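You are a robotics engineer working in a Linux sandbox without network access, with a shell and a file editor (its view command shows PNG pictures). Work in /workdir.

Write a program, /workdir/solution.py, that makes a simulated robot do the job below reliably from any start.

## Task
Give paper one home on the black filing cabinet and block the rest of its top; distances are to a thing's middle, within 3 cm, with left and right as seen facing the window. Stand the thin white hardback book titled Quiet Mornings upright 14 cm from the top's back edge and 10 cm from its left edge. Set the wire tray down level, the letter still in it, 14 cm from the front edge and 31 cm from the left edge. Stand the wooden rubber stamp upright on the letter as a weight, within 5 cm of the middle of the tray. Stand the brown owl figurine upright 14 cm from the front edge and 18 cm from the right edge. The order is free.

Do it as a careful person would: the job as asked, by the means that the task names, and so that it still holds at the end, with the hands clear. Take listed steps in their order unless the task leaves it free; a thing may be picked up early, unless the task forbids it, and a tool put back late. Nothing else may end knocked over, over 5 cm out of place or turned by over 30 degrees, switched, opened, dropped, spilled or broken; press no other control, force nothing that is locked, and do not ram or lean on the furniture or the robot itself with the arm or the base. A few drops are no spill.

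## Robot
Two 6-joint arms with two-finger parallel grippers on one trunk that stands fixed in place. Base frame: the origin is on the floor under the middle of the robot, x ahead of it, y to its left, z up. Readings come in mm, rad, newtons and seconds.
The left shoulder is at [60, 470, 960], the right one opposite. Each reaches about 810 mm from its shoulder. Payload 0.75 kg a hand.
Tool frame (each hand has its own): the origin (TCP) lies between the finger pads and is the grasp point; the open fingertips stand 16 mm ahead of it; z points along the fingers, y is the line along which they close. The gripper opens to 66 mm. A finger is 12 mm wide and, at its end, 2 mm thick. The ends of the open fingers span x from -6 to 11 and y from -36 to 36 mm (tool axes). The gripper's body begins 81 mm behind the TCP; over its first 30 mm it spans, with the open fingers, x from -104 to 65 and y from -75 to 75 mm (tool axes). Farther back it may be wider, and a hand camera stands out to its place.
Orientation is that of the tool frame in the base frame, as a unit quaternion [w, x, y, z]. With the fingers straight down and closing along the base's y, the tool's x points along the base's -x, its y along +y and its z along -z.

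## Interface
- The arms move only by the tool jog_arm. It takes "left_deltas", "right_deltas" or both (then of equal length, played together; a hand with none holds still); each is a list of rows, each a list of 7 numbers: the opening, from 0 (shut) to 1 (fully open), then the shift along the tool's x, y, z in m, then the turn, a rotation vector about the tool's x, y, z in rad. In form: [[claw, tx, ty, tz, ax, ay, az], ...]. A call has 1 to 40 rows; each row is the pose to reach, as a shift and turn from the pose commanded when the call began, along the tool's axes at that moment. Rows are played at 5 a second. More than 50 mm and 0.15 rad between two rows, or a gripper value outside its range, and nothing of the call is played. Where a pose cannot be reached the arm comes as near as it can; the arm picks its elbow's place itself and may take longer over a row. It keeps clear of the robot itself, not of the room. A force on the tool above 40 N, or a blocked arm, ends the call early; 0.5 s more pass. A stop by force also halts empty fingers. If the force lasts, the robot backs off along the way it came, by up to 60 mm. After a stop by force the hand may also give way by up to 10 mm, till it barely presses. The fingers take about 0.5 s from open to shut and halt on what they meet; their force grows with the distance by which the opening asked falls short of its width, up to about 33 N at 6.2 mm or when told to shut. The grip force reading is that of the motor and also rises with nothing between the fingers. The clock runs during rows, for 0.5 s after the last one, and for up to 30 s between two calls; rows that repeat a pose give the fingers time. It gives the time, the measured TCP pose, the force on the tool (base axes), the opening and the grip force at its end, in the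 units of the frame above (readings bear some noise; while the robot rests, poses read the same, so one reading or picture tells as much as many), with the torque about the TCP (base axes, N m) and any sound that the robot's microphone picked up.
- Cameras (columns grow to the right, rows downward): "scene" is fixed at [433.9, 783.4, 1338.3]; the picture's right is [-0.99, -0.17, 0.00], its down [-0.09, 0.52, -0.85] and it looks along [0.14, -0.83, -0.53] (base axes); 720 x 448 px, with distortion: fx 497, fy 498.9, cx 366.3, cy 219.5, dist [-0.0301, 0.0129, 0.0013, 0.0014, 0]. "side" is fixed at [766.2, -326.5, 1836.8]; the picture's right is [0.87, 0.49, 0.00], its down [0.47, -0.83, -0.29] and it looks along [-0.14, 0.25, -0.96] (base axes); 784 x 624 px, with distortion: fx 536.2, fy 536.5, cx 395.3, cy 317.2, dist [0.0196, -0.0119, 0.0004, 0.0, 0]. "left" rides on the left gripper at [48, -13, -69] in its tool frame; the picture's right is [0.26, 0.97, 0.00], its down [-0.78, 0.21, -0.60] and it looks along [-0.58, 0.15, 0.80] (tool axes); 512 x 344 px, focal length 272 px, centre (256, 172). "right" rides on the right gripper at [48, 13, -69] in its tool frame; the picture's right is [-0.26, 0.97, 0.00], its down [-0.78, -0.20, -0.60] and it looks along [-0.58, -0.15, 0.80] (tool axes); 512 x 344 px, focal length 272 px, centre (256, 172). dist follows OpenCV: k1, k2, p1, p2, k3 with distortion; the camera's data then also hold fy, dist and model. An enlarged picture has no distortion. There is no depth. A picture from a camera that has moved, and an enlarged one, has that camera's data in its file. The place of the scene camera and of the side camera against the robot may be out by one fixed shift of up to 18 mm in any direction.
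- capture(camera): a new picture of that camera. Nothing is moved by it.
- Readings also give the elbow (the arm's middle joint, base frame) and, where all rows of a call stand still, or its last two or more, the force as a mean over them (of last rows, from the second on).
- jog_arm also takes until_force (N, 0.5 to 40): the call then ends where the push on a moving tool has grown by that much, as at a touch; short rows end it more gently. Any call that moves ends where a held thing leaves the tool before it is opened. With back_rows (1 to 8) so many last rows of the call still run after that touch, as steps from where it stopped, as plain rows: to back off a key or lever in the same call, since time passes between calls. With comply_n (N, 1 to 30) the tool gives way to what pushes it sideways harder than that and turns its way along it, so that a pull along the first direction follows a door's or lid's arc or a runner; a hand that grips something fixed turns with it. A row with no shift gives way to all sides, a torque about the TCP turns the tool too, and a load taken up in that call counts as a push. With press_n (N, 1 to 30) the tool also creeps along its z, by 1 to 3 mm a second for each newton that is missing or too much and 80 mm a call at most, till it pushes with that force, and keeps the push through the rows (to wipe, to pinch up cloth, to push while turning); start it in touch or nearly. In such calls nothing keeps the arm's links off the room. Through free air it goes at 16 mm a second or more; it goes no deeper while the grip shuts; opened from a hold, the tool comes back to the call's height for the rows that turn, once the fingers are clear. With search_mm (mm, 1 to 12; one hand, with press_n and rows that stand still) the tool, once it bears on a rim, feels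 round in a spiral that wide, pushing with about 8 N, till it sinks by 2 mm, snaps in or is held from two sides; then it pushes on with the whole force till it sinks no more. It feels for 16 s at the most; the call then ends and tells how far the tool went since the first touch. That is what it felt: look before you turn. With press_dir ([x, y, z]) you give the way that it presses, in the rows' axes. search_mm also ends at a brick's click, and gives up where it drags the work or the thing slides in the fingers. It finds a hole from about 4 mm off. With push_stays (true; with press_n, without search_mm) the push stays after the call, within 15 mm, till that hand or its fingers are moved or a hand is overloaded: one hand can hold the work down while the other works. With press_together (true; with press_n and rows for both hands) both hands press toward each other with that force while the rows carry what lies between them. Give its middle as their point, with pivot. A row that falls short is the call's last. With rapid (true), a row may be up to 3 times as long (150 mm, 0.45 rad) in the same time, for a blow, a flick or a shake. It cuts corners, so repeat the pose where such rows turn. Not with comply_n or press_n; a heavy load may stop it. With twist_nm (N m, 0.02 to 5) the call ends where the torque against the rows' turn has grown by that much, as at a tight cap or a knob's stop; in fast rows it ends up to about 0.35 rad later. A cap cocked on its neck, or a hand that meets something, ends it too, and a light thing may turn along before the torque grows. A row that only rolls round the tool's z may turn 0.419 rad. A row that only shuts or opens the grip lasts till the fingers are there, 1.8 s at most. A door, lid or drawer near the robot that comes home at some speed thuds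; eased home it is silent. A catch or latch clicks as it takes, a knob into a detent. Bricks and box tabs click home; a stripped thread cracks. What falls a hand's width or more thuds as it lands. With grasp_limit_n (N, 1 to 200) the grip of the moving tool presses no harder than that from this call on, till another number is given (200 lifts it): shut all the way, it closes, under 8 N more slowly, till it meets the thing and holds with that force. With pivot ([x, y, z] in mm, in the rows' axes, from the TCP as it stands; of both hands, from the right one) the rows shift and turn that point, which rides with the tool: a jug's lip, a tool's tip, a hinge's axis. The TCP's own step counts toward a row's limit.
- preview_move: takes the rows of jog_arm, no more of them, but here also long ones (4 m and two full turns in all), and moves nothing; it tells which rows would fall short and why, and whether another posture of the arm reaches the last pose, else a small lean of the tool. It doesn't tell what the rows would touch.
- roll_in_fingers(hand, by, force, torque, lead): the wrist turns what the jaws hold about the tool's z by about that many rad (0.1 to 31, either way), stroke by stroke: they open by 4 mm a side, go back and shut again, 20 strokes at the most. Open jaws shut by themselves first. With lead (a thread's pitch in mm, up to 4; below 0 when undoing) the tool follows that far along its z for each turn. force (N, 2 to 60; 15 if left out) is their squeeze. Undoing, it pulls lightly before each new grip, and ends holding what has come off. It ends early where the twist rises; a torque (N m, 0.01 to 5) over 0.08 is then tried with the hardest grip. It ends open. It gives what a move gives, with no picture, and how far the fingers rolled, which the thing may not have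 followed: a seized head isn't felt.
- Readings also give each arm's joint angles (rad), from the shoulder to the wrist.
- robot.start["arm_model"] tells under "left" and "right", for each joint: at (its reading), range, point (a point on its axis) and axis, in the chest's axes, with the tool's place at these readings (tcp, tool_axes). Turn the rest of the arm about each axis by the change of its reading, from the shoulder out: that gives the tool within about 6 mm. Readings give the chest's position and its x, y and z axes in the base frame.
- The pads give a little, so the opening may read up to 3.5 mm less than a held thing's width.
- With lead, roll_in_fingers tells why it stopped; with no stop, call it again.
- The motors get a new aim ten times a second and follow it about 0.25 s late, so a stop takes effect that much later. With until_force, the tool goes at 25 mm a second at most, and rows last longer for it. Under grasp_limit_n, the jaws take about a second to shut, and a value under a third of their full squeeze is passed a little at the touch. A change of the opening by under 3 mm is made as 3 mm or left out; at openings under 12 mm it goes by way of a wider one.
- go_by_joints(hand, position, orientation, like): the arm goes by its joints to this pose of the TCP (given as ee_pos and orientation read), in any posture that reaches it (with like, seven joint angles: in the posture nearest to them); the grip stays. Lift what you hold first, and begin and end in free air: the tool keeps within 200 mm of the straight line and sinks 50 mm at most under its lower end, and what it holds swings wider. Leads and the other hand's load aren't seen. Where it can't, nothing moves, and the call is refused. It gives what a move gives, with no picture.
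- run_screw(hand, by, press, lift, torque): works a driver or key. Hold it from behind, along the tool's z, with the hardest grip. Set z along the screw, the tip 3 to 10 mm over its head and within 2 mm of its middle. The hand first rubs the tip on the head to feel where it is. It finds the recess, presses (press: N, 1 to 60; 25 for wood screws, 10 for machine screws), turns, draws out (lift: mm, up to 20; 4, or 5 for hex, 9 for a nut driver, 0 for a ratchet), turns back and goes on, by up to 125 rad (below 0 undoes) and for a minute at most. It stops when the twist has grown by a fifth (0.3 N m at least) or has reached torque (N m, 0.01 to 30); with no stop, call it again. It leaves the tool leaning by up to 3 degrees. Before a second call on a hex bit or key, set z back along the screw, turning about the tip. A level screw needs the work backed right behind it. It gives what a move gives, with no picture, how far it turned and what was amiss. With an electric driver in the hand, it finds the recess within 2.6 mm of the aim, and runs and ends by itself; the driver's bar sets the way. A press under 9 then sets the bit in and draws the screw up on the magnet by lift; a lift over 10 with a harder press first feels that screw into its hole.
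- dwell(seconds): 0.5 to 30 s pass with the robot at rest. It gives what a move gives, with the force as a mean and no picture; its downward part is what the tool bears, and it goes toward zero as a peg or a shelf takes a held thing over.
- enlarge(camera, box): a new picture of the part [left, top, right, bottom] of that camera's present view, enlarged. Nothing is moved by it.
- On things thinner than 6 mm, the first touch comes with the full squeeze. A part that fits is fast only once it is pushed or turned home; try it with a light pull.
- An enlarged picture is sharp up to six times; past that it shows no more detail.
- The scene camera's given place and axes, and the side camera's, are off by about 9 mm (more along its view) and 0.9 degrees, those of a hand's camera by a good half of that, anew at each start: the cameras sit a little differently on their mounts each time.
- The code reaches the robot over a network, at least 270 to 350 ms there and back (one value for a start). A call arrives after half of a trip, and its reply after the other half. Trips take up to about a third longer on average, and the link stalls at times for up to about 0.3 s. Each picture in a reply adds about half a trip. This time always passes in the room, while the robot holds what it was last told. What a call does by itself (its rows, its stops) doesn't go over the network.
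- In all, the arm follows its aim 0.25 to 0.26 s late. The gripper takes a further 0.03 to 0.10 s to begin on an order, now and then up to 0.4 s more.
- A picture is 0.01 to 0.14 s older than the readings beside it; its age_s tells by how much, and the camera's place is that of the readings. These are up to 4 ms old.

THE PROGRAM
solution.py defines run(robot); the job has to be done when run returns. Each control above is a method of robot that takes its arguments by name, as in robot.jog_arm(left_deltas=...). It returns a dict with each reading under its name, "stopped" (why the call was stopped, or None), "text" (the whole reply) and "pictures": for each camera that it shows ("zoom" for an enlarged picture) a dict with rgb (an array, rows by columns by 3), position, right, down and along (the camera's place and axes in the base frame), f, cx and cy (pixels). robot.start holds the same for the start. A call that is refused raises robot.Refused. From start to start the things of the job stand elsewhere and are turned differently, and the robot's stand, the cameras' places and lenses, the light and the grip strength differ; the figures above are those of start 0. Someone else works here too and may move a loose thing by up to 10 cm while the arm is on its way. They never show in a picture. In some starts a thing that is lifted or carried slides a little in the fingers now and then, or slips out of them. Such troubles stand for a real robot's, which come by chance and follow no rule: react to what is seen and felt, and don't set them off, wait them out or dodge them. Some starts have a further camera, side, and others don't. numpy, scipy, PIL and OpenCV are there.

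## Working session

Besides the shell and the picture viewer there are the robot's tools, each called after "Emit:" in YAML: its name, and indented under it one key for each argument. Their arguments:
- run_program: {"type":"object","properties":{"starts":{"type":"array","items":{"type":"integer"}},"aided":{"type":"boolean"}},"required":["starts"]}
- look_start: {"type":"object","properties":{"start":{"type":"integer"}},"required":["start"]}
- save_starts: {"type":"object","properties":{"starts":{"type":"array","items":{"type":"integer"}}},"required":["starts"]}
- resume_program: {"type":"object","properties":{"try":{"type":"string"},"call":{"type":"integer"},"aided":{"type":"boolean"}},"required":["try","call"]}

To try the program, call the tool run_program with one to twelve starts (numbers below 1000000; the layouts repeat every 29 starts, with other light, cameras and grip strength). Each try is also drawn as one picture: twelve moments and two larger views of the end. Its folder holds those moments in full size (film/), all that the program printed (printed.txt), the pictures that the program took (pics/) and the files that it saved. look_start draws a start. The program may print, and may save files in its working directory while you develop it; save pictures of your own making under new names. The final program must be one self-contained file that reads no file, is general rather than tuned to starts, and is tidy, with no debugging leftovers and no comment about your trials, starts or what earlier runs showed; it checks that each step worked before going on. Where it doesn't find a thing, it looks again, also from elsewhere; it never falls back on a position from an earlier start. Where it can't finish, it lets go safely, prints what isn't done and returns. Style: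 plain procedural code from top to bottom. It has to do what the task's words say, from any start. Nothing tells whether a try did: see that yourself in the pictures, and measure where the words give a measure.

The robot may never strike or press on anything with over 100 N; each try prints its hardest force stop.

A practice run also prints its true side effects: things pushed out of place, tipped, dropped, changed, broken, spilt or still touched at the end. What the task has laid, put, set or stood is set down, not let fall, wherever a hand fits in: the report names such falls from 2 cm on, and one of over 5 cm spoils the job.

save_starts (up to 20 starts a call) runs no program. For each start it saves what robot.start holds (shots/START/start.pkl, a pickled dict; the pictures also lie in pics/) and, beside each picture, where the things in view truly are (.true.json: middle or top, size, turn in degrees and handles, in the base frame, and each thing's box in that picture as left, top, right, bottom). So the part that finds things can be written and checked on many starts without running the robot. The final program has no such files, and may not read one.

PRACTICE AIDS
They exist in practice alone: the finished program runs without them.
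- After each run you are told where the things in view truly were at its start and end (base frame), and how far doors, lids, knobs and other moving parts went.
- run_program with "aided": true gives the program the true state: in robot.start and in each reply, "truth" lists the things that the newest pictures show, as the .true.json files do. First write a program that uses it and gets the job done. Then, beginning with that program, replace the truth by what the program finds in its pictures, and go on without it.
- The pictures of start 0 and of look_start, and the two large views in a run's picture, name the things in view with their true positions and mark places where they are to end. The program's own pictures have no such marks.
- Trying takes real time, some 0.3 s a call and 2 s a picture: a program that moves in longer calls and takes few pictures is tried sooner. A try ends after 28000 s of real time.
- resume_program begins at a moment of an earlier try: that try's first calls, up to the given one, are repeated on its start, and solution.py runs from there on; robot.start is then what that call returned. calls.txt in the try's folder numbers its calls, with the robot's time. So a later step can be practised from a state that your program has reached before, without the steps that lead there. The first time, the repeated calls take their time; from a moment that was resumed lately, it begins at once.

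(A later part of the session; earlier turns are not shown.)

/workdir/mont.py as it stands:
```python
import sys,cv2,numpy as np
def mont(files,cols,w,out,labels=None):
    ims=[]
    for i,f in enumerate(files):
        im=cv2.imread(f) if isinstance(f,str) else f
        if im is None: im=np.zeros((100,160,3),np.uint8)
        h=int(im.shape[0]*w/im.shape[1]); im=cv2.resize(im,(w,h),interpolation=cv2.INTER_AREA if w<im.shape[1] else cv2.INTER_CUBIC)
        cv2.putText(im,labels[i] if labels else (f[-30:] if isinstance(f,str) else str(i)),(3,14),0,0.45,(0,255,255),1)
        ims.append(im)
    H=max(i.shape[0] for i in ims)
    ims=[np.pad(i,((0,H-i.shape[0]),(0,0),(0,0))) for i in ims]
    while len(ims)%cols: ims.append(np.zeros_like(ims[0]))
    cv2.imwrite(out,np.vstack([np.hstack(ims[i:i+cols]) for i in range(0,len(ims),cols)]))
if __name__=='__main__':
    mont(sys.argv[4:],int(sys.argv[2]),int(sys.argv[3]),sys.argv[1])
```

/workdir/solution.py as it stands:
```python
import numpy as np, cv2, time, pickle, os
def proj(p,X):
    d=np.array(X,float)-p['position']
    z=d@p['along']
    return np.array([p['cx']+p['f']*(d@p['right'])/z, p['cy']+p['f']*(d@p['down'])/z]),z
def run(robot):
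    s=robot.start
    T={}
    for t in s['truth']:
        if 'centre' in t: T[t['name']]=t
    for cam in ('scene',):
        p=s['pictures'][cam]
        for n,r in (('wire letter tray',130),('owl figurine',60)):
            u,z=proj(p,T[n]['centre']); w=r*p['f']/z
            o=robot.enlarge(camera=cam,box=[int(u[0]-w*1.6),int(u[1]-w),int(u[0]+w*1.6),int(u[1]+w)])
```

Emit:
run_program:
  starts: [15,3,5]
  aided: true

```text
start 15: the program ran to its end; ended at 1 s after 2 calls; force stops 0; side effects: none; picture: runs/004_start15/film.png
truly, at the start (base frame, mm): hardback book middle [683.0, 129.0, 903.0], turned -90.0 degrees; filing cabinet top top [590.0, -45.0, 780.0], turned -90.0 degrees; wire letter tray middle [457.0, -129.0, 818.0], turned -89.0 degrees; rubber stamp middle [446.0, 227.0, 819.0], turned 58.0 degrees; wire letter tray top [457.0, -128.0, 784.0], turned -89.0 degrees; owl figurine middle [790.0, -384.0, 831.0], turned 113.0 degrees; drinking glass middle [546.0, 746.0, 840.0], turned -90.0 degrees; computer mouse middle [377.0, 669.0, 796.0], turned -106.0 degrees; pad star key middle [405.0, 882.0, 795.0], slid to -0.0 (shut 0.0, open 1.0); pad slash key middle [427.0, 882.0, 795.0], slid to -0.0 (shut 0.0, open 1.0); pad minus key middle [384.0, 881.0, 795.0], slid to -0.0 (shut 0.0, open 1.0); pad plus key middle [362.0, 880.0, 795.0], slid to -0.0 (shut 0.0, open 1.0); power key middle [448.0, 893.0, 795.0], slid to -0.0 (shut 0.0, open 1.0); pad six key middle [404.0, 901.0, 795.0], slid to -0.0 (shut 0.0, open 1.0); pad nine key middle [426.0, 902.0, 795.0], slid to -0.0 (shut 0.0, open 1.0); pad three key middle [383.0, 900.0, 795.0], slid to -0.0 (shut 0.0, open 1.0)
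truly, at the end (base frame, mm): hardback book middle [683.0, 129.0, 903.0], turned -90.0 degrees; filing cabinet top top [590.0, -45.0, 780.0], turned -90.0 degrees; wire letter tray middle [457.0, -129.0, 818.0], turned -89.0 degrees; rubber stamp middle [446.0, 227.0, 819.0], turned 58.0 degrees; wire letter tray top [457.0, -128.0, 784.0], turned -89.0 degrees; owl figurine middle [790.0, -384.0, 831.0], turned 113.0 degrees; drinking glass middle [546.0, 746.0, 840.0], turned -90.0 degrees; computer mouse middle [377.0, 669.0, 796.0], turned -106.0 degrees; pad star key middle [405.0, 882.0, 795.0], slid to -0.0 (shut 0.0, open 1.0); pad slash key middle [427.0, 882.0, 795.0], slid to -0.0 (shut 0.0, open 1.0); pad minus key middle [384.0, 881.0, 795.0], slid to -0.0 (shut 0.0, open 1.0); pad plus key middle [362.0, 880.0, 795.0], slid to -0.0 (shut 0.0, open 1.0); power key middle [448.0, 893.0, 795.0], slid to -0.0 (shut 0.0, open 1.0); pad six key middle [404.0, 901.0, 795.0], slid to -0.0 (shut 0.0, open 1.0); pad nine key middle [426.0, 902.0, 795.0], slid to -0.0 (shut 0.0, open 1.0); pad three key middle [383.0, 900.0, 795.0], slid to -0.0 (shut 0.0, open 1.0)
truly, parts that move: pad star key slides from 0 (shut) to 1 (open) mm: -0 at the start, -0 to -0 on the way, -0 at the end; pad slash key slides from 0 (shut) to 1 (open) mm: -0 at the start, -0 to -0 on the way, -0 at the end; pad minus key slides from 0 (shut) to 1 (open) mm: -0 at the start, -0 to -0 on the way, -0 at the end; pad plus key slides from 0 (shut) to 1 (open) mm: -0 at the start, -0 to -0 on the way, -0 at the end; power key slides from 0 (shut) to 1 (open) mm: -0 at the start, -0 to -0 on the way, -0 at the end; pad six key slides from 0 (shut) to 1 (open) mm: -0 at the start, -0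 to -0 on the way, -0 at the end; pad nine key slides from 0 (shut) to 1 (open) mm: -0 at the start, -0 to -0 on the way, -0 at the end; pad three key slides from 0 (shut) to 1 (open) mm: -0 at the start, -0 to -0 on the way, -0 at the end

start 3: the program ran to its end; ended at 1 s after 2 calls; force stops 0; side effects: none; picture: runs/004_start3/film.png
truly, at the start (base frame, mm): hardback book middle [683.0, 179.0, 903.0], turned -90.0 degrees; filing cabinet top top [590.0, 5.0, 780.0], turned -90.0 degrees; wire letter tray middle [429.0, -252.0, 818.0], turned -89.0 degrees; rubber stamp middle [569.0, 338.0, 819.0], turned 130.0 degrees; wire letter tray top [429.0, -251.0, 784.0], turned -89.0 degrees; owl figurine middle [783.0, -222.0, 831.0], turned 69.0 degrees; letter middle [426.0, -251.0, 784.0], its own corners [[320.0, -392.0, 784.0], [536.0, -389.0, 784.0], [532.0, -110.0, 785.0], [316.0, -113.0, 784.0]], 100% lying open
truly, at the end (base frame, mm): hardback book middle [683.0, 179.0, 903.0], turned -90.0 degrees; filing cabinet top top [590.0, 5.0, 780.0], turned -90.0 degrees; wire letter tray middle [429.0, -252.0, 818.0], turned -89.0 degrees; rubber stamp middle [569.0, 338.0, 819.0], turned 130.0 degrees; wire letter tray top [429.0, -251.0, 784.0], turned -89.0 degrees; owl figurine middle [783.0, -222.0, 831.0], turned 69.0 degrees; letter middle [426.0, -251.0, 784.0], its own corners [[320.0, -392.0, 784.0], [536.0, -389.0, 784.0], [532.0, -110.0, 785.0], [316.0, -113.0, 784.0]], 100% lying open

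start 5: the program ran to its end; ended at 1 s after 2 calls; force stops 0; side effects: none; picture: runs/004_start5/film.png
truly, at the start (base frame, mm): hardback book middle [683.0, 179.0, 903.0], turned -90.0 degrees; filing cabinet top top [590.0, 5.0, 780.0], turned -90.0 degrees; wire letter tray middle [448.0, -189.0, 818.0], turned -89.0 degrees; rubber stamp middle [406.0, 359.0, 819.0], turned 139.0 degrees; wire letter tray top [448.0, -188.0, 784.0], turned -89.0 degrees; owl figurine middle [752.0, -298.0, 831.0], turned 177.0 degrees; mouse wheel middle [400.0, 712.0, 803.0], turned to 0.0 degrees (shut 0.0, open 360.0); computer mouse middle [377.0, 719.0, 796.0], turned -106.0 degrees; mouse mat middle [343.0, 742.0, 784.0], turned -90.0 degrees; stylus middle [238.0, 749.0, 781.0], turned -90.0 degrees; small eraser middle [224.0, 740.0, 780.0], turned -88.0 degrees; memory stick middle [251.0, 827.0, 782.0], turned -86.0 degrees; letter middle [445.0, -188.0, 784.0], its own corners [[339.0, -329.0, 784.0], [555.0, -326.0, 784.0], [551.0, -47.0, 785.0], [335.0, -50.0, 784.0]], 100% lying open; drinking glass middle [546.0, 796.0, 840.0], turned -90.0 degrees; pad plus key middle [362.0, 930.0, 795.0], slid to -0.0 (shut 0.0, open 1.0); pad minus key middle [384.0, 931.0, 795.0], slid to -0.0 (shut 0.0, open 1.0)
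truly, at the end (base frame, mm): hardback book middle [683.0, 179.0, 903.0], turned -90.0 degrees; filing cabinet top top [590.0, 5.0, 780.0], turned -90.0 degrees; wire letter tray middle [448.0, -189.0, 818.0], turned -89.0 degrees; rubber stamp middle [406.0, 359.0, 819.0], turned 139.0 degrees; wire letter tray top [448.0, -188.0, 784.0], turned -89.0 degrees; owl figurine middle [752.0, -298.0, 831.0], turned 177.0 degrees; mouse wheel middle [400.0, 712.0, 803.0], turned to 0.0 degrees (shut 0.0, open 360.0); computer mouse middle [377.0, 719.0, 796.0], turned -106.0 degrees; mouse mat middle [343.0, 742.0, 784.0], turned -90.0 degrees; stylus middle [238.0, 749.0, 781.0], turned -90.0 degrees; small eraser middle [224.0, 740.0, 780.0], turned -88.0 degrees; memory stick middle [251.0, 827.0, 782.0], turned -86.0 degrees; letter middle [445.0, -188.0, 784.0], its own corners [[339.0, -329.0, 784.0], [555.0, -326.0, 784.0], [551.0, -47.0, 785.0], [335.0, -50.0, 784.0]], 100% lying open; drinking glass middle [546.0, 796.0, 840.0], turned -90.0 degrees; pad plus key middle [362.0, 930.0, 795.0], slid to -0.0 (shut 0.0, open 1.0); pad minus key middle [384.0, 931.0, 795.0], slid to -0.0 (shut 0.0, open 1.0)
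truly, parts that move: mouse wheel turns from 0 (shut) to 360 (open) degrees: 0 at the start, 0 to 0 on the way, 0 at the end; pad plus key slides from 0 (shut) to 1 (open) mm: -0 at the start, -0 to -0 on the way, -0 at the end; pad minus key slides from 0 (shut) to 1 (open) mm: -0 at the start, -0 to -0 on the way, -0 at the end
```

```bash
cd /workdir; python3 mont.py view/a.png 2 800 runs/004_start{15,3,5}/pics/001_zoom.png runs/004_start3/pics/002_zoom.png
```

```text
(no output)
```

View /workdir/view/a.png

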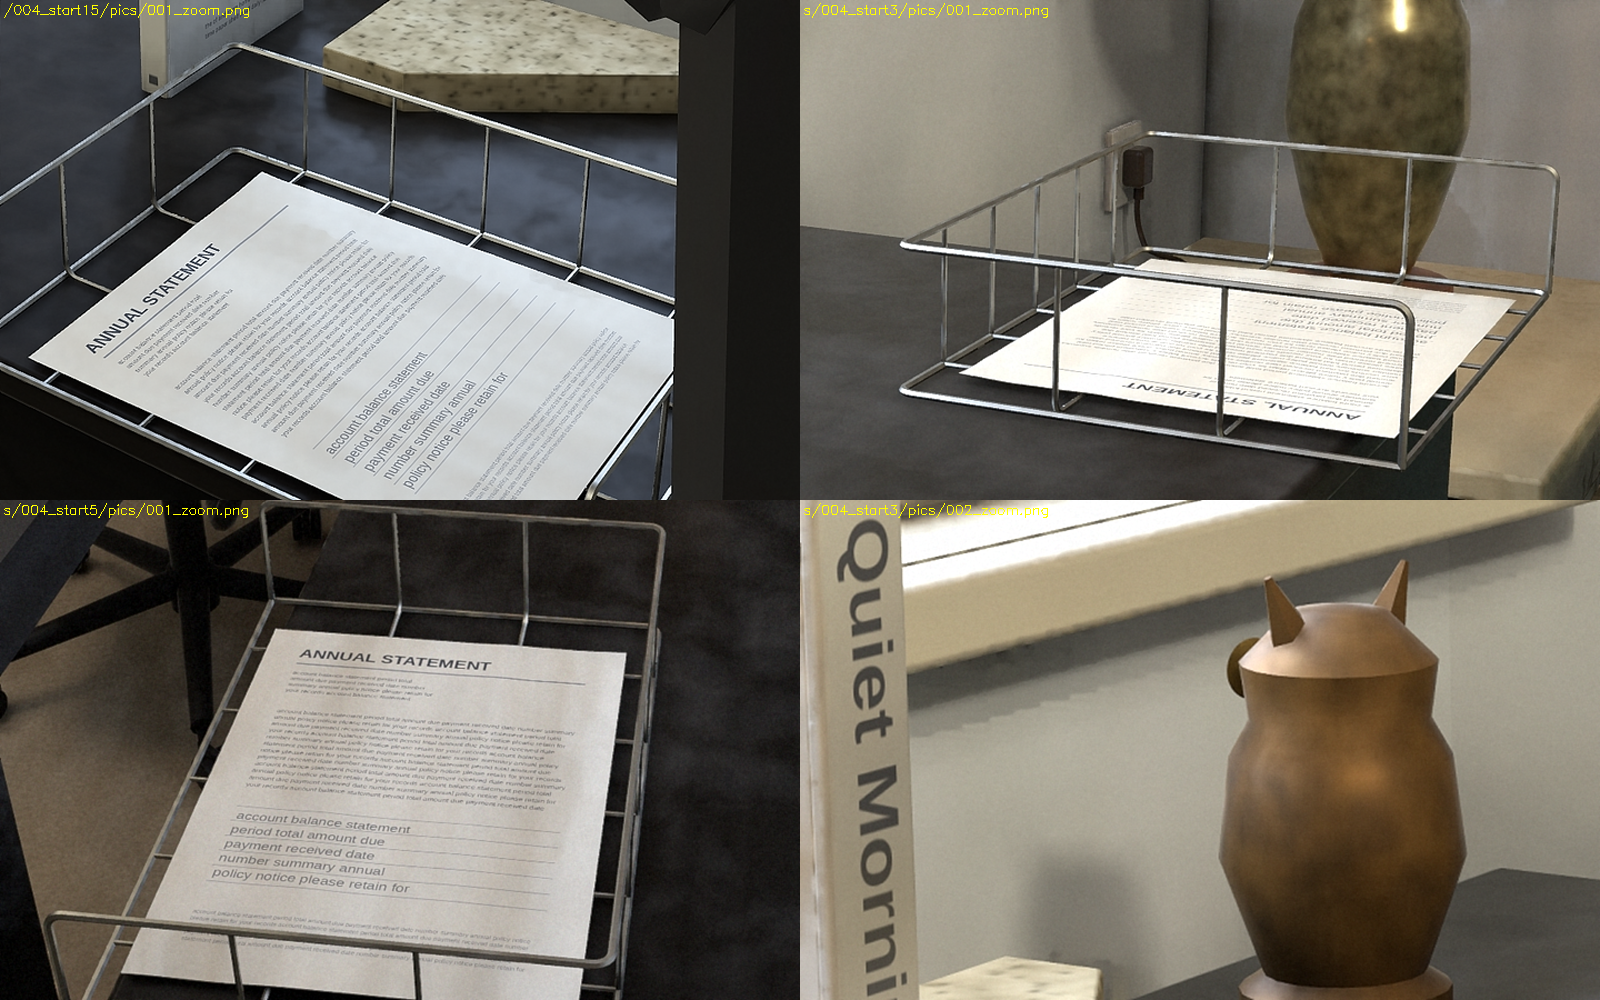

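```bash
mkdir -p /workdir/dev; cd /workdir; cat > dev/kin.py <<'E'
import numpy as np, cv2, pickle, time
from scipy.spatial.transform import Rotation as Rot
from scipy.optimize import least_squares
HANDS=('left','right')
JI=[0,1,3,4,5,6]
def rv(v): return cv2.Rodrigues(np.asarray(v,float))[0]
def logR(R): return Rot.from_matrix(R).as_rotvec()
def quatR(q): return Rot.from_quat([q[1],q[2],q[3],q[0]]).as_matrix()
def fk(start,hand,q,links=False):
    m=start['arm_model'][hand]
    R=np.array(start['chest axes'],float).T; t=np.array(start['chest position'],float)
    pts=[];axs=[]
    for k,i in enumerate(JI):
        P=np.array(m['point'][i]);a=np.array(m['axis'][i]);a=a/np.linalg.norm(a)
        pts.append(R@P+t);axs.append(R@a)
        r=rv(a*(q[k]-m['at'][i])); t=t+R@(P-r@P); R=R@r
    A=Rot.from_matrix(np.array(m['tool_axes']).T).as_matrix()
    if links: return R@m['tcp']+t,R@A,np.array(pts),np.array(axs)
    return R@m['tcp']+t,R@A
def ik(start,hand,p,R,q0):
    rg=np.array(start['arm_model'][hand]['range'])[JI].copy(); rg[2,0]=0.3
    def f(q):
        a,b=fk(start,hand,q); return np.r_[a-p,200*logR(b@R.T)]
    s=least_squares(f,np.clip(q0,rg[:,0]+.03,rg[:,1]-.03),bounds=(rg[:,0]+.02,rg[:,1]-.02))
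    return s.x,np.linalg.norm(s.fun)
def tool(heading,pitch,roll=0):
    "pitch below horizontal (90 = straight down), degrees"
    return Rot.from_euler('ZYZ',[heading,90+pitch,roll],degrees=True).as_matrix()
class Bot:
    def __init__(s,robot):
        s.r=robot; s.o=robot.start; s.start=robot.start; s.claw={h:1.0 for h in HANDS}; s.log=[]
    def pose(s,h): return np.array(s.o[h+'_ee_pos']),quatR(s.o[h+'_orientation'])
    def q(s,h): return np.array(s.o[h+'_joint angles'])[JI]
    def play(s,paths,**kw):
        n=len(next(iter(paths.values())))
        ref={h:s.pose(h) for h in paths}
        for a in range(0,n,40):
            args={}
            for h,path in paths.items():
                p0,R0=ref[h]
                args[h+'_deltas']=[[s.claw[h],*(R0.T@(p-p0)/1000).tolist(),*logR(R0.T@R).tolist()] for p,R in path[a:a+40]]
                ref[h]=path[a:a+40][-1]
            s.o=s.r.jog_arm(**args,**kw)
            if s.o['stopped']: print('stopped',s.o['stopped']); return False
        return True
    def line(s,goals,step=25,turn=0.08,**kw):
        n=1
        for h,(p,R) in goals.items():
            p0,R0=s.pose(h); n=max(n,int(np.ceil(1.5*np.linalg.norm(p-p0)/step)),int(np.ceil(1.5*np.linalg.norm(logR(R@R0.T))/turn)))
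        u=np.arange(1,n+1)/n; u=u*u*(3-2*u)
        paths={}
        for h,(p,R) in goals.items():
            p0,R0=s.pose(h); w=logR(R@R0.T)
            paths[h]=[(p0+(np.array(p)-p0)*x,rv(w*x)@R0) for x in u]
        return s.play(paths,**kw)
    def joints(s,goals):
        n=2
        while True:
            u=np.arange(0,n+1)/n; u=u*u*(3-2*u)
            paths={h:[fk(s.start,h,s.q(h)+(np.array(q)-s.q(h))*x) for x in u] for h,q in goals.items()}
            ok=all(np.linalg.norm(a[0]-b[0])<40 and np.linalg.norm(logR(a[1]@b[1].T))<0.13 for P in paths.values() for a,b in zip(P,P[1:]))
            ok=ok and all(np.abs(np.array(q)-s.q(h)).max()*1.5/n<0.2 for h,q in goals.items())
            if ok: break
            n+=2
        return s.play({h:P[1:] for h,P in paths.items()})
    def snap(s,cam,box=None,tag=''):
        o=s.r.capture(camera=cam) if box is None else s.r.enlarge(camera=cam,box=box)
        p=dict(next(iter(o['pictures'].values())))
        s.log.append(dict(pic=p,cam=cam,tag=tag,truth=o.get('truth'),read={k:v for k,v in s.o.items() if k not in('pictures','truth','text','arm_model')}))
        return p
    def save(s): pickle.dump(dict(start=s.start,log=s.log),open('log.pkl','wb'))
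E
cat > dev/exp1.py <<'E'
def run(robot):
    b=Bot(robot); s=robot.start
    C=np.array([t['top'] for t in s['truth'] if t['name']=='filing cabinet top'][0])
    try:
        sg={'left':1,'right':-1}
        # (x,y,z,heading,pitch,roll) for the left hand, mirrored for the right
        L=[(380,220,1200,0,90,0),(420,250,1220,-20,105,0),(400,200,1150,-40,90,0),(450,200,1100,-35,100,0),(420,330,1100,-45,90,0),
           (400,250,1000,-30,90,0),(500,200,1150,-30,100,0),(400,220,1150,-10,80,0),(380,220,1200,0,90,0),(400,220,1180,-30,90,-40),
           (480,220,1180,-30,80,-90),(520,200,1180,-30,70,-140),(520,200,1180,-15,45,-170),(540,200,1120,0,25,-180),(560,220,1080,0,15,-180),(520,200,1180,-15,45,-170),(480,220,1180,-30,80,-90),(380,220,1200,0,90,0)]
        for i,l in enumerate(L):
            g={}
            for h in HANDS:
                k=sg[h]; p=np.array([l[0],l[1]*k,l[2]],float); R=tool(l[3]*k,l[4],l[5]*k)
                q,e=ik(s,h,p,R,b.q(h)); g[h]=q
                if e>1: print('ik',i,h,e)
            b.joints(g)
            b.o=robot.dwell(seconds=1)
            for h in HANDS:
                b.snap(h,tag=str(i))
                print(i,h,np.round(b.q(h)-g[h],3),np.round(b.pose(h)[0]-fk(s,h,g[h])[0],1),np.round(b.pose(h)[0]-fk(s,h,b.q(h))[0],1),b.o[h+'_wrist_force'])
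    finally: b.save()
E
cat dev/kin.py dev/exp1.py > solution.py
cd dev; python3 - <<'E'
from kin import *
import re
s=pickle.load(open('../shots/0/start.pkl','rb'))
print(tool(0,90).round(2))
exec(re.search(r'L=\[.*?\]\n',open('exp1.py').read(),re.S).group(0))
for h,k in (('left',1),('right',-1)):
    q=np.array(s[h+'_joint angles'])[JI]
    for l in L:
        q,e=ik(s,h,np.array([l[0],l[1]*k,l[2]],float),tool(l[3]*k,l[4],l[5]*k),q); 
        if h=='left' or e>1: print(h,l,q.round(2),round(e,1))
E
```

```text
[[-1.  0.  0.]
 [ 0.  1.  0.]
 [-0.  0. -1.]]
left (380, 220, 1200, 0, 90, 0) [0.66 0.35 0.6  0.   2.18 0.66] 4.3
left (420, 250, 1220, -20, 105, 0) [0.52 0.34 0.65 0.07 2.18 0.22] 59.4
left (400, 200, 1150, -40, 90, 0) [ 0.67  0.37  0.74  0.    2.03 -0.03] 0.0
left (450, 200, 1100, -35, 100, 0) [ 0.61  0.66  0.45 -0.    2.18 -0.01] 7.7
left (420, 330, 1100, -45, 90, 0) [ 0.37  0.1   1.31 -0.    1.73 -0.42] 0.0
left (400, 250, 1000, -30, 90, 0) [0.57 0.17 1.56 0.   1.42 0.05] 0.0
left (500, 200, 1150, -30, 100, 0) [0.55 0.67 0.32 0.01 2.16 0.03] 54.6
left (400, 220, 1150, -10, 80, 0) [ 0.67  0.17  1.06 -0.08  1.76  0.48] 0.0
left (380, 220, 1200, 0, 90, 0) [0.66 0.35 0.6  0.   2.18 0.66] 4.3
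left (400, 220, 1180, -30, 90, -40) [0.63 0.41 0.57 0.   2.16 0.81] 0.0
left (480, 220, 1180, -30, 80, -90) [ 0.54  0.57  0.32 -0.    2.05  1.58] 8.8
left (520, 200, 1180, -30, 70, -140) [ 0.53  0.59  0.32 -0.    1.85  2.45] 9.9
left (520, 200, 1180, -15, 45, -170) [ 0.51  0.15  1.17 -0.04  1.05  3.03] 42.0
left (540, 200, 1120, 0, 25, -180) [0.45 0.03 1.81 0.26 0.07 3.03] 94.6
left (560, 220, 1080, 0, 15, -180) [ 0.68  0.2   1.75  1.51 -0.66  1.85] 0.0
left (520, 200, 1180, -15, 45, -170) [ 0.63  0.17  1.15  2.85 -1.09  0.22] 0.0
left (480, 220, 1180, -30, 80, -90) [ 0.58  0.38  0.68  3.03 -1.81 -1.54] 28.7
left (380, 220, 1200, 0, 90, 0) [ 0.72  0.1   1.05  3.03 -1.81 -2.46] 46.6
right (380, 220, 1200, 0, 90, 0) [0.66 0.35 0.6  0.   2.18 0.66] 4.5
right (420, 250, 1220, -20, 105, 0) [0.52 0.34 0.65 0.07 2.18 0.22] 59.6
right (450, 200, 1100, -35, 100, 0) [ 0.61  0.66  0.45 -0.    2.18 -0.01] 7.8
right (500, 200, 1150, -30, 100, 0) [0.55 0.67 0.32 0.01 2.16 0.03] 54.8
right (380, 220, 1200, 0, 90, 0) [0.66 0.35 0.6  0.   2.18 0.66] 4.5
right (480, 220, 1180, -30, 80, -90) [ 0.54  0.57  0.32 -0.    2.05  1.58] 8.9
right (520, 200, 1180, -30, 70, -140) [ 0.53  0.59  0.32 -0.    1.85  2.45] 10.0
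right (520, 200, 1180, -15, 45, -170) [ 0.52  0.15  1.17 -0.04  1.05  3.03] 41.9
right (540, 200, 1120, 0, 25, -180) [0.45 0.04 1.81 0.26 0.07 3.03] 94.6
right (480, 220, 1180, -30, 80, -90) [ 0.58  0.38  0.68  3.03 -1.81 -1.54] 28.9
right (380, 220, 1200, 0, 90, 0) [ 0.72  0.1   1.05  3.03 -1.81 -2.46] 46.7
```

```bash
cd /workdir; cat > dev/exp1.py <<'E'
QS=[[0.6,0.3,0.7,0,2.1,0.6],[0.45,0.3,0.7,0,2.1,0.0],[0.75,0.45,0.7,0,2.1,0.0],[0.6,0.1,1.3,0,1.7,0.0],[0.6,0.3,0.7,0,2.1,0.6],
    [0.6,0.2,0.8,0,1.7,1.6],[0.55,0.1,0.9,0,1.4,3.0],[0.7,0.2,0.8,0,1.4,3.0],[0.4,-0.1,1.1,0,1.1,3.0],[0.55,0.4,0.6,0,1.5,3.0],[0.55,0.0,1.3,0.4,0.9,2.7],
    [0.65,0.0,1.5,1.0,0.6,2.2],[0.65,0.1,1.6,1.4,0.55,1.8],[0.55,0.1,0.9,0,1.4,3.0],[0.6,0.3,0.7,0,2.1,0.6]]
def run(robot):
    b=Bot(robot); s=robot.start
    try:
        for i,q in enumerate(QS):
            g={h:np.array(q,float) for h in HANDS}
            b.joints(g)
            b.o=robot.dwell(seconds=1)
            for h in HANDS:
                b.snap(h,tag=str(i))
                print(i,h,np.round(b.q(h)-g[h],3),np.round(b.pose(h)[0]-fk(s,h,g[h])[0],1),np.round(b.pose(h)[0]-fk(s,h,b.q(h))[0],1),b.o[h+'_wrist_force'])
    finally: b.save()
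E
cat dev/kin.py dev/exp1.py > solution.py
cd dev; python3 - <<'E'
from kin import *
s=pickle.load(open('../shots/0/start.pkl','rb'))
exec(open('exp1.py').read())
for q in QS:
    p,R=fk(s,'left',q); print(q,p.round(),R[:,2].round(2),(R@[-.58,.15,.8]).round(2))
E
```

```text
[0.6, 0.3, 0.7, 0, 2.1, 0.6] [ 396.  241. 1191.] [ 0.04 -0.02 -1.  ] [ 0.61  0.13 -0.78]
[0.45, 0.3, 0.7, 0, 2.1, 0.0] [ 426.  293. 1191.] [ 0.04 -0.02 -1.  ] [ 0.62 -0.13 -0.77]
[0.75, 0.45, 0.7, 0, 2.1, 0.0] [ 380.  173. 1128.] [-0.08  0.07 -0.99] [ 0.46 -0.22 -0.86]
[0.6, 0.1, 1.3, 0, 1.7, 0.0] [ 385.  248. 1104.] [ 0.03 -0.02 -1.  ] [ 0.59 -0.22 -0.77]
[0.6, 0.3, 0.7, 0, 2.1, 0.6] [ 396.  241. 1191.] [ 0.04 -0.02 -1.  ] [ 0.61  0.13 -0.78]
[0.6, 0.2, 0.8, 0, 1.7, 1.6] [ 436.  213. 1224.] [ 0.35 -0.24 -0.9 ] [ 0.48  0.37 -0.79]
[0.55, 0.1, 0.9, 0, 1.4, 3.0] [ 466.  221. 1267.] [ 0.58 -0.35 -0.74] [ 0.05 -0.11 -0.99]
[0.7, 0.2, 0.8, 0, 1.4, 3.0] [ 447.  145. 1257.] [ 0.52 -0.43 -0.74] [ 0.03 -0.12 -0.99]
[0.4, -0.1, 1.1, 0, 1.1, 3.0] [ 479.  293. 1325.] [ 0.79 -0.34 -0.51] [ 0.33 -0.21 -0.92]
[0.55, 0.4, 0.6, 0, 1.5, 3.0] [ 524.  186. 1215.] [ 0.51 -0.31 -0.8 ] [-0.03 -0.06 -1.  ]
[0.55, 0.0, 1.3, 0.4, 0.9, 2.7] [ 460.  153. 1234.] [ 0.52 -0.67 -0.53] [ 0.1  -0.39 -0.91]
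[0.65, 0.0, 1.5, 1.0, 0.6, 2.2] [ 423.   75. 1232.] [ 0.38 -0.89 -0.25] [ 0.06 -0.67 -0.74]
[0.65, 0.1, 1.6, 1.4, 0.55, 1.8] [ 438.   53. 1174.] [ 0.35 -0.91 -0.2 ] [ 0.02 -0.71 -0.7 ]
[0.55, 0.1, 0.9, 0, 1.4, 3.0] [ 466.  221. 1267.] [ 0.58 -0.35 -0.74] [ 0.05 -0.11 -0.99]
[0.6, 0.3, 0.7, 0, 2.1, 0.6] [ 396.  241. 1191.] [ 0.04 -0.02 -1.  ] [ 0.61  0.13 -0.78]
```

```bash
cd /workdir; python3 - <<'E'
import re
s=open('dev/exp1.py').read()
s=re.sub(r'QS=.*?\]\]\n','''QS=[[0.6,0.3,0.7,0,2.1,0.6],[0.45,0.3,0.7,0,2.1,0.0],[0.7,0.45,0.7,0,2.1,0.0],[0.6,0.1,1.3,0,1.7,0.0],[0.6,0.3,0.7,0,2.1,0.6],
    [0.6,0.2,0.8,0,1.7,-1.6],[0.55,0.1,0.9,0,1.4,-3.0],[0.65,0.2,0.8,0,1.4,-3.0],[0.4,-0.1,1.1,0,1.1,-3.0],[0.55,0.4,0.6,0,1.5,-3.0],[0.65,0.0,1.3,-0.4,0.9,-2.7],
    [0.75,0.0,1.5,-1.0,0.7,-2.2],[0.75,0.1,1.6,-1.4,0.7,-1.8],[0.55,0.1,0.9,0,1.4,-3.0],[0.6,0.3,0.7,0,2.1,0.6]]
''',s,flags=re.S,count=1)
open('dev/exp1.py','w').write(s)
E
cat dev/kin.py dev/exp1.py > solution.py
cd dev; python3 - <<'E'
from kin import *
s=pickle.load(open('../shots/0/start.pkl','rb'))
exec(open('exp1.py').read())
for q in QS[5:]:
    p,R=fk(s,'left',q); print(q,p.round(),R[:,2].round(2),(R@[-.58,.15,.8]).round(2))
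E
```

```text
[0.6, 0.2, 0.8, 0, 1.7, -1.6] [ 436.  213. 1224.] [ 0.35 -0.24 -0.9 ] [ 0.05 -0.74 -0.67]
[0.55, 0.1, 0.9, 0, 1.4, -3.0] [ 466.  221. 1267.] [ 0.58 -0.35 -0.74] [-0.01 -0.27 -0.96]
[0.65, 0.2, 0.8, 0, 1.4, -3.0] [ 462.  164. 1257.] [ 0.54 -0.41 -0.74] [-0.03 -0.26 -0.96]
[0.4, -0.1, 1.1, 0, 1.1, -3.0] [ 479.  293. 1325.] [ 0.79 -0.34 -0.51] [ 0.29 -0.37 -0.88]
[0.55, 0.4, 0.6, 0, 1.5, -3.0] [ 524.  186. 1215.] [ 0.51 -0.31 -0.8 ] [-0.09 -0.22 -0.97]
[0.65, 0.0, 1.3, -0.4, 0.9, -2.7] [ 501.  212. 1234.] [ 0.81 -0.24 -0.53] [ 0.32 -0.24 -0.92]
[0.75, 0.0, 1.5, -1.0, 0.7, -2.2] [ 512.  197. 1222.] [ 0.95 -0.14 -0.29] [ 0.57 -0.16 -0.8 ]
[0.75, 0.1, 1.6, -1.4, 0.7, -1.8] [ 538.  198. 1172.] [ 0.98 -0.04 -0.21] [ 0.66 -0.07 -0.75]
[0.55, 0.1, 0.9, 0, 1.4, -3.0] [ 466.  221. 1267.] [ 0.58 -0.35 -0.74] [-0.01 -0.27 -0.96]
[0.6, 0.3, 0.7, 0, 2.1, 0.6] [ 396.  241. 1191.] [ 0.04 -0.02 -1.  ] [ 0.61  0.13 -0.78]
```

Emit:
run_program:
  starts: [0,2,11]
  aided: true

```text
start 0: the program ran to its end; ended at 93 s after 61 calls; force stops 0; side effects: none; picture: runs/005_start0/film.png
truly, at the start (base frame, mm): hardback book middle [733.0, 129.0, 903.0], turned -90.0 degrees; filing cabinet top top [640.0, -45.0, 780.0], turned -90.0 degrees; wire letter tray middle [530.0, -272.0, 818.0], turned -89.0 degrees; rubber stamp middle [505.0, 204.0, 819.0], turned -36.0 degrees; wire letter tray top [530.0, -271.0, 784.0], turned -89.0 degrees; owl figurine middle [720.0, -368.0, 831.0], turned -86.0 degrees; letter middle [527.0, -271.0, 784.0], its own corners [[421.0, -413.0, 784.0], [637.0, -409.0, 784.0], [632.0, -130.0, 785.0], [417.0, -134.0, 784.0]], 100% lying open
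truly, at the end (base frame, mm): hardback book middle [733.0, 129.0, 903.0], turned -90.0 degrees; filing cabinet top top [640.0, -45.0, 780.0], turned -90.0 degrees; wire letter tray middle [530.0, -272.0, 818.0], turned -89.0 degrees; rubber stamp middle [505.0, 204.0, 819.0], turned -36.0 degrees; wire letter tray top [530.0, -271.0, 784.0], turned -89.0 degrees; owl figurine middle [720.0, -368.0, 831.0], turned -86.0 degrees; letter middle [527.0, -271.0, 784.0], its own corners [[421.0, -413.0, 784.0], [637.0, -409.0, 784.0], [632.0, -130.0, 785.0], [417.0, -134.0, 784.0]], 100% lying open
-0.003  0.002 -0.002] [  2.8  -4.1 -12.1] [-0.4  0.2 -0.1] [14.4, -11.3, 7.1]
3 right [ 0.006  0.038 -0.015 -0.002  0.017 -0.003] [  2.3   3.8 -10.5] [-0.  -0.1  0.1] [15.0, 10.4, 7.7]
4 left [-0.001 -0.035  0.014  0.    -0.006 -0.005] [-6.3  5.1 10.6] [-0.3  0.5  0.2] [-7.6, 5.8, -7.6]
4 right [ 0.    -0.038  0.023  0.    -0.016  0.   ] [-5.7 -3.   9.3] [-0.3  0.7 -0.2] [-15.9, -9.7, -17.9]
5 left [-0.003  0.032 -0.008 -0.002  0.     0.008] [  7.8  -3.5 -12.2] [-0.2 -0.2 -0.2] [7.0, -5.0, 2.0]
5 right [-0.005  0.029  0.001  0.     0.005  0.005] [  6.2   1.5 -13.5] [-0.4 -0.2  0.5] [13.4, 8.3, 9.6]
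6 left [ 0.002  0.001 -0.003  0.002  0.003  0.002] [-1.2 -0.9  0.7] [-0.3  0.1  0.4] [14.9, -9.4, 16.0]
6 right [-0.002 -0.007  0.011  0.005 -0.012 -0.009] [-0.7  0.1  1.1] [-0.5  0.2  0.4] [12.3, 7.7, 10.5]
7 left [-0.002 -0.039  0.027 -0.002 -0.009 -0.005] [-7.4  7.2 10.9] [-0.2  0.   0.6] [-11.4, 10.0, -13.4]
7 right [-0.002 -0.027 -0.004 -0.002  0.005  0.   ] [-6.6 -6.6 14.1] [-0.3 -0.  -0.3] [-8.9, -6.9, -11.0]
8 left [ 0.001  0.032 -0.013  0.005  0.005 -0.004] [ 8.3 -5.7 -9.6] [-0.7 -0.5  0.5] [13.6, -6.9, 14.5]
8 right [ 0.007  0.021  0.003 -0.005  0.     0.003] [  6.4   5.6 -11.2] [ 0.2  0.5 -0.3] [13.4, 6.8, 14.2]
9 left [ 0.    -0.013 -0.015 -0.009  0.006  0.002] [-2.7  4.1 12.3] [0.1 0.3 0.5] [-7.8, 5.2, -6.3]
9 right [-0.004 -0.006 -0.035  0.     0.018  0.   ] [-3.  -4.5 13.5] [-0.1 -0.2 -0.6] [-17.7, -11.9, -18.5]
10 left [-0.002  0.03  -0.007  0.006  0.008 -0.005] [  5.5  -4.  -12.6] [-0.5 -0.1  1.2] [13.9, -9.2, 10.1]
10 right [ 0.004  0.03   0.002 -0.001 -0.001  0.005] [  5.    6.7 -15.5] [-0.4  0.1  0.6] [13.6, 9.8, 10.7]
11 left [ 0.006  0.002  0.006 -0.023  0.003  0.022] [-0.7 -0.7 -0.9] [-0.2  0.4  0.6] [10.7, -11.2, 6.4]
11 right [ 0.004  0.    -0.008 -0.005  0.009  0.001] [-0.9  0.5  2.8] [-0.2  0.4 -0.6] [12.4, 8.8, 5.4]
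12 left [ 0.002 -0.028 -0.007  0.009 -0.007 -0.01 ] [-5.3  1.8 17. ] [-0.4  0.3 -0. ] [0.1, -1.4, 5.1]
12 right [-0.001 -0.034  0.006 -0.005 -0.009  0.008] [-5.6 -3.8 16.1] [-0.1  0.3  0. ] [-1.3, 2.0, 5.8]
13 left [ 0.003 -0.006  0.025 -0.007 -0.014  0.002] [ 0.1 -0.8 -4.9] [-0.3 -0.5  0.1] [-11.4, 5.7, -14.0]
13 right [ 0.005 -0.002  0.011 -0.014 -0.005  0.009] [ 0.2  0.2 -2.7] [-0.3  0.4 -0.1] [-13.8, -7.0, -17.8]
14 left [-0.005  0.004 -0.011 -0.002  0.003 -0.007] [1.8 1.8 1.3] [-0.2  0.3  0.1] [-3.2, 2.8, -3.2]
14 right [-0.005  0.016 -0.028  0.003  0.015 -0.007] [ 1.6 -0.   0.9] [-0.7  0.3  0.2] [-14.3, -9.7, -15.2]

start 2: the program ran to its end; ended at 94 s after 61 calls; force stops 0; side effects: none; picture: runs/005_start2/film.png
truly, at the start (base frame, mm): hardback book middle [683.0, 129.0, 903.0], turned -90.0 degrees; filing cabinet top top [590.0, -45.0, 780.0], turned -90.0 degrees; wire letter tray middle [481.0, -116.0, 818.0], turned -89.0 degrees; rubber stamp middle [359.0, 293.0, 819.0], turned -111.0 degrees; wire letter tray top [481.0, -115.0, 784.0], turned -89.0 degrees; owl figurine middle [783.0, -346.0, 831.0], turned -18.0 degrees; letter middle [478.0, -115.0, 784.0], its own corners [[372.0, -256.0, 784.0], [588.0, -253.0, 784.0], [584.0, 26.0, 785.0], [368.0, 22.0, 784.0]], 100% lying open
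truly, at the end (base frame, mm): hardback book middle [683.0, 129.0, 903.0], turned -90.0 degrees; filing cabinet top top [590.0, -45.0, 780.0], turned -90.0 degrees; wire letter tray middle [481.0, -116.0, 818.0], turned -89.0 degrees; rubber stamp middle [359.0, 293.0, 819.0], turned -111.0 degrees; wire letter tray top [481.0, -115.0, 784.0], turned -89.0 degrees; owl figurine middle [783.0, -346.0, 831.0], turned -18.0 degrees; letter middle [478.0, -115.0, 784.0], its own corners [[372.0, -256.0, 784.0], [588.0, -253.0, 784.0], [584.0, 26.0, 785.0], [368.0, 22.0, 784.0]], 100% lying open
truly, parts that move: sixth blind slat turns from 0 (shut) to 85 (open) degrees: 0 at the start, 0 to 0 on the way, 0 at the end; seventh blind slat turns from 0 (shut) to 85 (open) degrees: 0 at the start, 0 to 0 on the way, 0 at the end; fifth blind slat turns from 0 (shut) to 85 (open) degrees: 0 at the start, 0 to 0 on the way, 0 at the end; eighth blind slat turns from 0 (shut) to 85 (open) degrees: 0 at the start, 0 to 0 on the way, 0 at the end; fourth blind slat turns from 0 (shut) to 85 (open) degrees: 0 at the start, 0 to 0 on the way, 0 at the end
002  0.01  -0.003] [ 3.5 -2.1 -7.8] [-0.6  0.2 -0.1] [14.6, -10.4, 8.3]
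3 right [ 0.     0.024  0.004 -0.002  0.002 -0.003] [  1.8   1.9 -10.9] [-0.4  0.9 -0.2] [12.5, 10.0, 6.2]
4 left [-0.003 -0.024  0.     0.003  0.    -0.003] [-4.2  3.9  9.4] [ 0.1  0.1 -0.3] [-7.2, 6.5, -8.3]
4 right [-0.005 -0.04   0.023  0.003 -0.018 -0.005] [-4.9 -4.6  9.7] [-0.2  0.4 -0.6] [-13.4, -10.9, -15.0]
5 left [-0.001  0.022  0.001  0.002  0.002  0.003] [  4.7  -2.8 -11. ] [ 0.3  0.2 -0.5] [14.1, -11.3, 13.5]
5 right [ 0.     0.043 -0.029 -0.002  0.026  0.01 ] [  5.6   3.7 -12.4] [-0.4  0.1 -0.2] [10.6, 6.9, 7.8]
6 left [ 0.002 -0.002  0.001  0.003  0.001  0.002] [-1.5 -0.4  1.2] [-0.1  0.5  0.7] [6.8, -5.0, 3.8]
6 right [ 0.    -0.006  0.008  0.003 -0.009 -0.004] [-1.   0.7  1.1] [-0.3  0.4  0.1] [14.0, 8.9, 14.7]
7 left [ 0.003 -0.024  0.006 -0.003  0.     0.   ] [-5.8  4.   9.3] [ 0.4  0.4 -0.4] [-13.2, 10.8, -17.4]
7 right [-0.004 -0.029  0.005 -0.003  0.001 -0.002] [-5.5 -7.5 12.7] [ 0.  -0.1  0.3] [-12.1, -9.6, -16.0]
8 left [-0.002  0.018  0.     0.01   0.    -0.007] [ 5.6 -3.3 -8.2] [-0.   0.   0.1] [12.9, -6.0, 16.6]
8 right [ 0.001  0.025  0.     0.009 -0.006 -0.004] [  7.7   6.  -10. ] [-0.4  0.4  0.5] [10.4, 5.2, 10.3]
9 left [-0.002  0.014 -0.059 -0.007  0.029 -0.002] [ 0.2  3.4 10.4] [ 0.2  0.5 -0.3] [-18.9, 13.3, -19.8]
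9 right [ 0.002 -0.026  0.014 -0.009 -0.004  0.003] [-4.9 -3.5  8.8] [-0.1  0.3 -0.5] [-15.8, -11.4, -15.9]
10 left [ 0.003  0.017  0.007 -0.007 -0.005  0.007] [  3.3  -3.7 -11.4] [-0.2 -0.  -0.7] [13.6, -9.2, 11.3]
10 right [-0.001  0.023 -0.001  0.009  0.002 -0.005] [  4.2   4.4 -11.7] [-0.1  0.2  0.4] [10.6, 7.6, 6.0]
11 left [ 0.     0.    -0.001  0.002  0.002 -0.003] [-0.3  0.4  0.3] [-0.3  0.1  0.2] [12.6, -11.2, 7.0]
11 right [-0.001  0.003 -0.004 -0.004  0.002  0.003] [1.1 0.  0.2] [-0.   0.4 -0.3] [11.3, 10.5, 5.2]
12 left [ 0.    -0.025 -0.007  0.    -0.002 -0.001] [-3.9  3.3 16.1] [-0.2  0.3 -0.4] [1.0, -2.2, 6.2]
12 right [ 0.    -0.028  0.002 -0.012 -0.002  0.009] [-4.6 -3.7 15.8] [-0.3  0.3  0.2] [1.2, 0.1, 5.1]
13 left [ 0.007 -0.002  0.016 -0.003 -0.007  0.002] [-1.  -2.3 -4.6] [-0.1  0.4 -0.3] [-14.6, 8.2, -17.6]
13 right [ 0.003  0.006 -0.008 -0.007  0.01  -0.002] [ 0.1  0.4 -1.5] [-0.1  0.2 -0.4] [-12.6, -5.9, -14.9]
14 left [-0.003  0.002 -0.004 -0.002 -0.002 -0.01 ] [1.4 0.8 0.4] [-0.3  0.1  0.2] [-13.2, 10.1, -14.3]
14 right [-0.003  0.002 -0.004  0.005 -0.002 -0.005] [ 0.9  0.4 -0. ] [-0.1  0.1 -0.3] [-3.1, -3.7, -2.3]

start 11: the program ran to its end; ended at 86 s after 61 calls; force stops 0; side effects: none; picture: runs/005_start11/film.png
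truly, at the start (base frame, mm): hardback book middle [683.0, 179.0, 903.0], turned -90.0 degrees; filing cabinet top top [590.0, 5.0, 780.0], turned -90.0 degrees; wire letter tray middle [477.0, -257.0, 818.0], turned -89.0 degrees; rubber stamp middle [535.0, 302.0, 819.0], turned -106.0 degrees; wire letter tray top [477.0, -256.0, 784.0], turned -89.0 degrees; owl figurine middle [690.0, -326.0, 831.0], turned 15.0 degrees; letter middle [474.0, -256.0, 784.0], its own corners [[368.0, -397.0, 784.0], [584.0, -394.0, 784.0], [580.0, -115.0, 785.0], [364.0, -118.0, 784.0]], 100% lying open
truly, at the end (base frame, mm): hardback book middle [683.0, 179.0, 903.0], turned -90.0 degrees; filing cabinet top top [590.0, 5.0, 780.0], turned -90.0 degrees; wire letter tray middle [477.0, -257.0, 818.0], turned -89.0 degrees; rubber stamp middle [535.0, 302.0, 819.0], turned -106.0 degrees; wire letter tray top [477.0, -256.0, 784.0], turned -89.0 degrees; owl figurine middle [690.0, -326.0, 831.0], turned 15.0 degrees; letter middle [474.0, -256.0, 784.0], its own corners [[368.0, -397.0, 784.0], [584.0, -394.0, 784.0], [580.0, -115.0, 785.0], [364.0, -118.0, 784.0]], 100% lying open
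36 -0.01  -0.002  0.01   0.002] [  1.9  -5.5 -10.9] [ 0.  -0.3  0.3] [14.7, -10.5, 7.6]
3 right [ 0.007  0.034 -0.007  0.     0.007  0.   ] [  1.9   4.6 -11.5] [-0.1 -0.2 -0.1] [14.6, 10.1, 8.2]
4 left [-0.007 -0.045  0.031  0.003 -0.018 -0.005] [-6.   6.1 10.2] [-0.5 -0.3  0. ] [-8.8, 5.4, -9.2]
4 right [-0.001 -0.042  0.023 -0.002 -0.014 -0.001] [-5.9 -5.6 11.1] [ 0.3 -0.5  0.1] [-5.5, -3.1, -3.5]
5 left [-0.003  0.039 -0.018 -0.003  0.014  0.008] [  7.7  -3.  -13.5] [ 0.1 -0.2 -0.5] [13.6, -8.3, 11.2]
5 right [-0.001  0.032 -0.006  0.002  0.01   0.007] [  5.9   3.3 -14.1] [ 0.4 -0.4 -0.6] [6.6, 3.3, 2.6]
6 left [ 0.    -0.004  0.004  0.007 -0.004 -0.004] [-1.6 -0.8  0.8] [-0.4  0.1 -0.1] [5.3, -3.2, 0.2]
6 right [-0.002 -0.007  0.013  0.005 -0.009 -0.007] [-0.3 -0.5 -0.9] [ 0.3 -0.2 -0.4] [4.3, 3.5, 2.2]
7 left [-0.001 -0.02  -0.009 -0.005  0.007 -0.002] [-5.1  5.7 13.1] [-0.2  0.1  0.6] [-14.0, 11.2, -19.1]
7 right [ 0.003 -0.027 -0.006 -0.005  0.     0.002] [-6.6 -4.9 15.5] [ 0.4 -0.3 -0.4] [-11.8, -9.8, -14.8]
8 left [ 0.003  0.027 -0.004  0.002  0.001  0.   ] [  7.6  -5.5 -10.9] [-0.4 -0.2  0. ] [13.1, -6.5, 15.4]
8 right [ 0.001  0.023  0.005  0.005  0.    -0.004] [  7.5   4.6 -12.8] [ 0.1  0.  -0.1] [11.9, 6.1, 13.6]
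9 left [-0.002 -0.046  0.041 -0.003 -0.022  0.   ] [-6.1  5.5 11.3] [ 0.2 -0.3 -0.9] [-12.3, 8.6, -13.4]
9 right [ 0.    -0.011 -0.028 -0.007  0.01   0.002] [-3.  -3.9 14.3] [ 0.3 -0.2 -0.9] [-16.9, -12.1, -17.6]
10 left [-0.001  0.035 -0.015  0.009  0.006 -0.012] [  7.1  -6.  -13.1] [ 0.  -0.1 -0.4] [13.2, -8.7, 8.2]
10 right [ 0.004  0.028  0.    -0.003  0.006  0.   ] [  4.6   5.2 -15.2] [-0.1 -0.  -0.2] [14.1, 9.5, 9.2]
11 left [ 0.004  0.003 -0.004 -0.012  0.009  0.011] [0.2 0.2 0.6] [ 0.2  0.3 -0.2] [12.9, -11.5, 6.4]
11 right [ 0.006  0.    -0.003 -0.014  0.01   0.018] [-1.   0.5  1.4] [ 0.   0.3 -0.6] [11.3, 11.2, 6.0]
12 left [ 0.004 -0.035 -0.003  0.004  0.    -0.003] [-6.8  3.2 19.4] [-0.1 -0.1 -0. ] [-0.3, -1.5, 5.6]
12 right [-0.001 -0.032 -0.005  0.007 -0.011 -0.008] [-4.5 -3.1 18.5] [ 0.4 -0.3 -0. ] [-2.0, 0.8, 4.0]
13 left [ 0.007  0.003  0.009 -0.014 -0.002  0.009] [ 0.8 -0.9 -4.2] [0.  0.3 0.4] [-13.1, 7.9, -16.3]
13 right [ 0.005 -0.007  0.022 -0.01  -0.012  0.002] [ 0.1  0.4 -3.6] [0.4 0.1 0. ] [-7.3, -3.7, -7.9]
14 left [-0.005  0.005 -0.012  0.003  0.003 -0.01 ] [1.5 0.4 1. ] [-0.2 -0.3 -0.1] [-8.4, 5.2, -7.5]
14 right [-0.001  0.009 -0.016  0.     0.008 -0.01 ] [ 1.  -0.5  0.4] [-0.1 -0.8 -0. ] [-1.0, -0.4, 0.3]
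```

```bash
cd /workdir; ls runs
```

```text
003_start0
004_start15
004_start3
004_start5
005_start0
005_start11
005_start2
```

```bash
cd /workdir; python3 - <<'E'
import pickle,cv2
from mont import mont
L=pickle.load(open('runs/005_start2/log.pkl','rb'))['log']
ids=[0,1,6,7,12,13,14,15,16,17,20,21,22,23,24,25]
mont([L[i]['pic']['rgb'][...,::-1].copy() for i in ids],4,480,'view/a.png',[L[i]['tag']+L[i]['cam'] for i in ids])
print(L[12]['truth'][0])
E
```

```text
{'name': 'hardback book', 'centre': [683.0, 129.0, 903.0], 'size': [22.0, 160.0, 246.0], 'yaw': -90.0, 'tilt': 0, 'foot_top_z': [780.0, 1026.0]}
```

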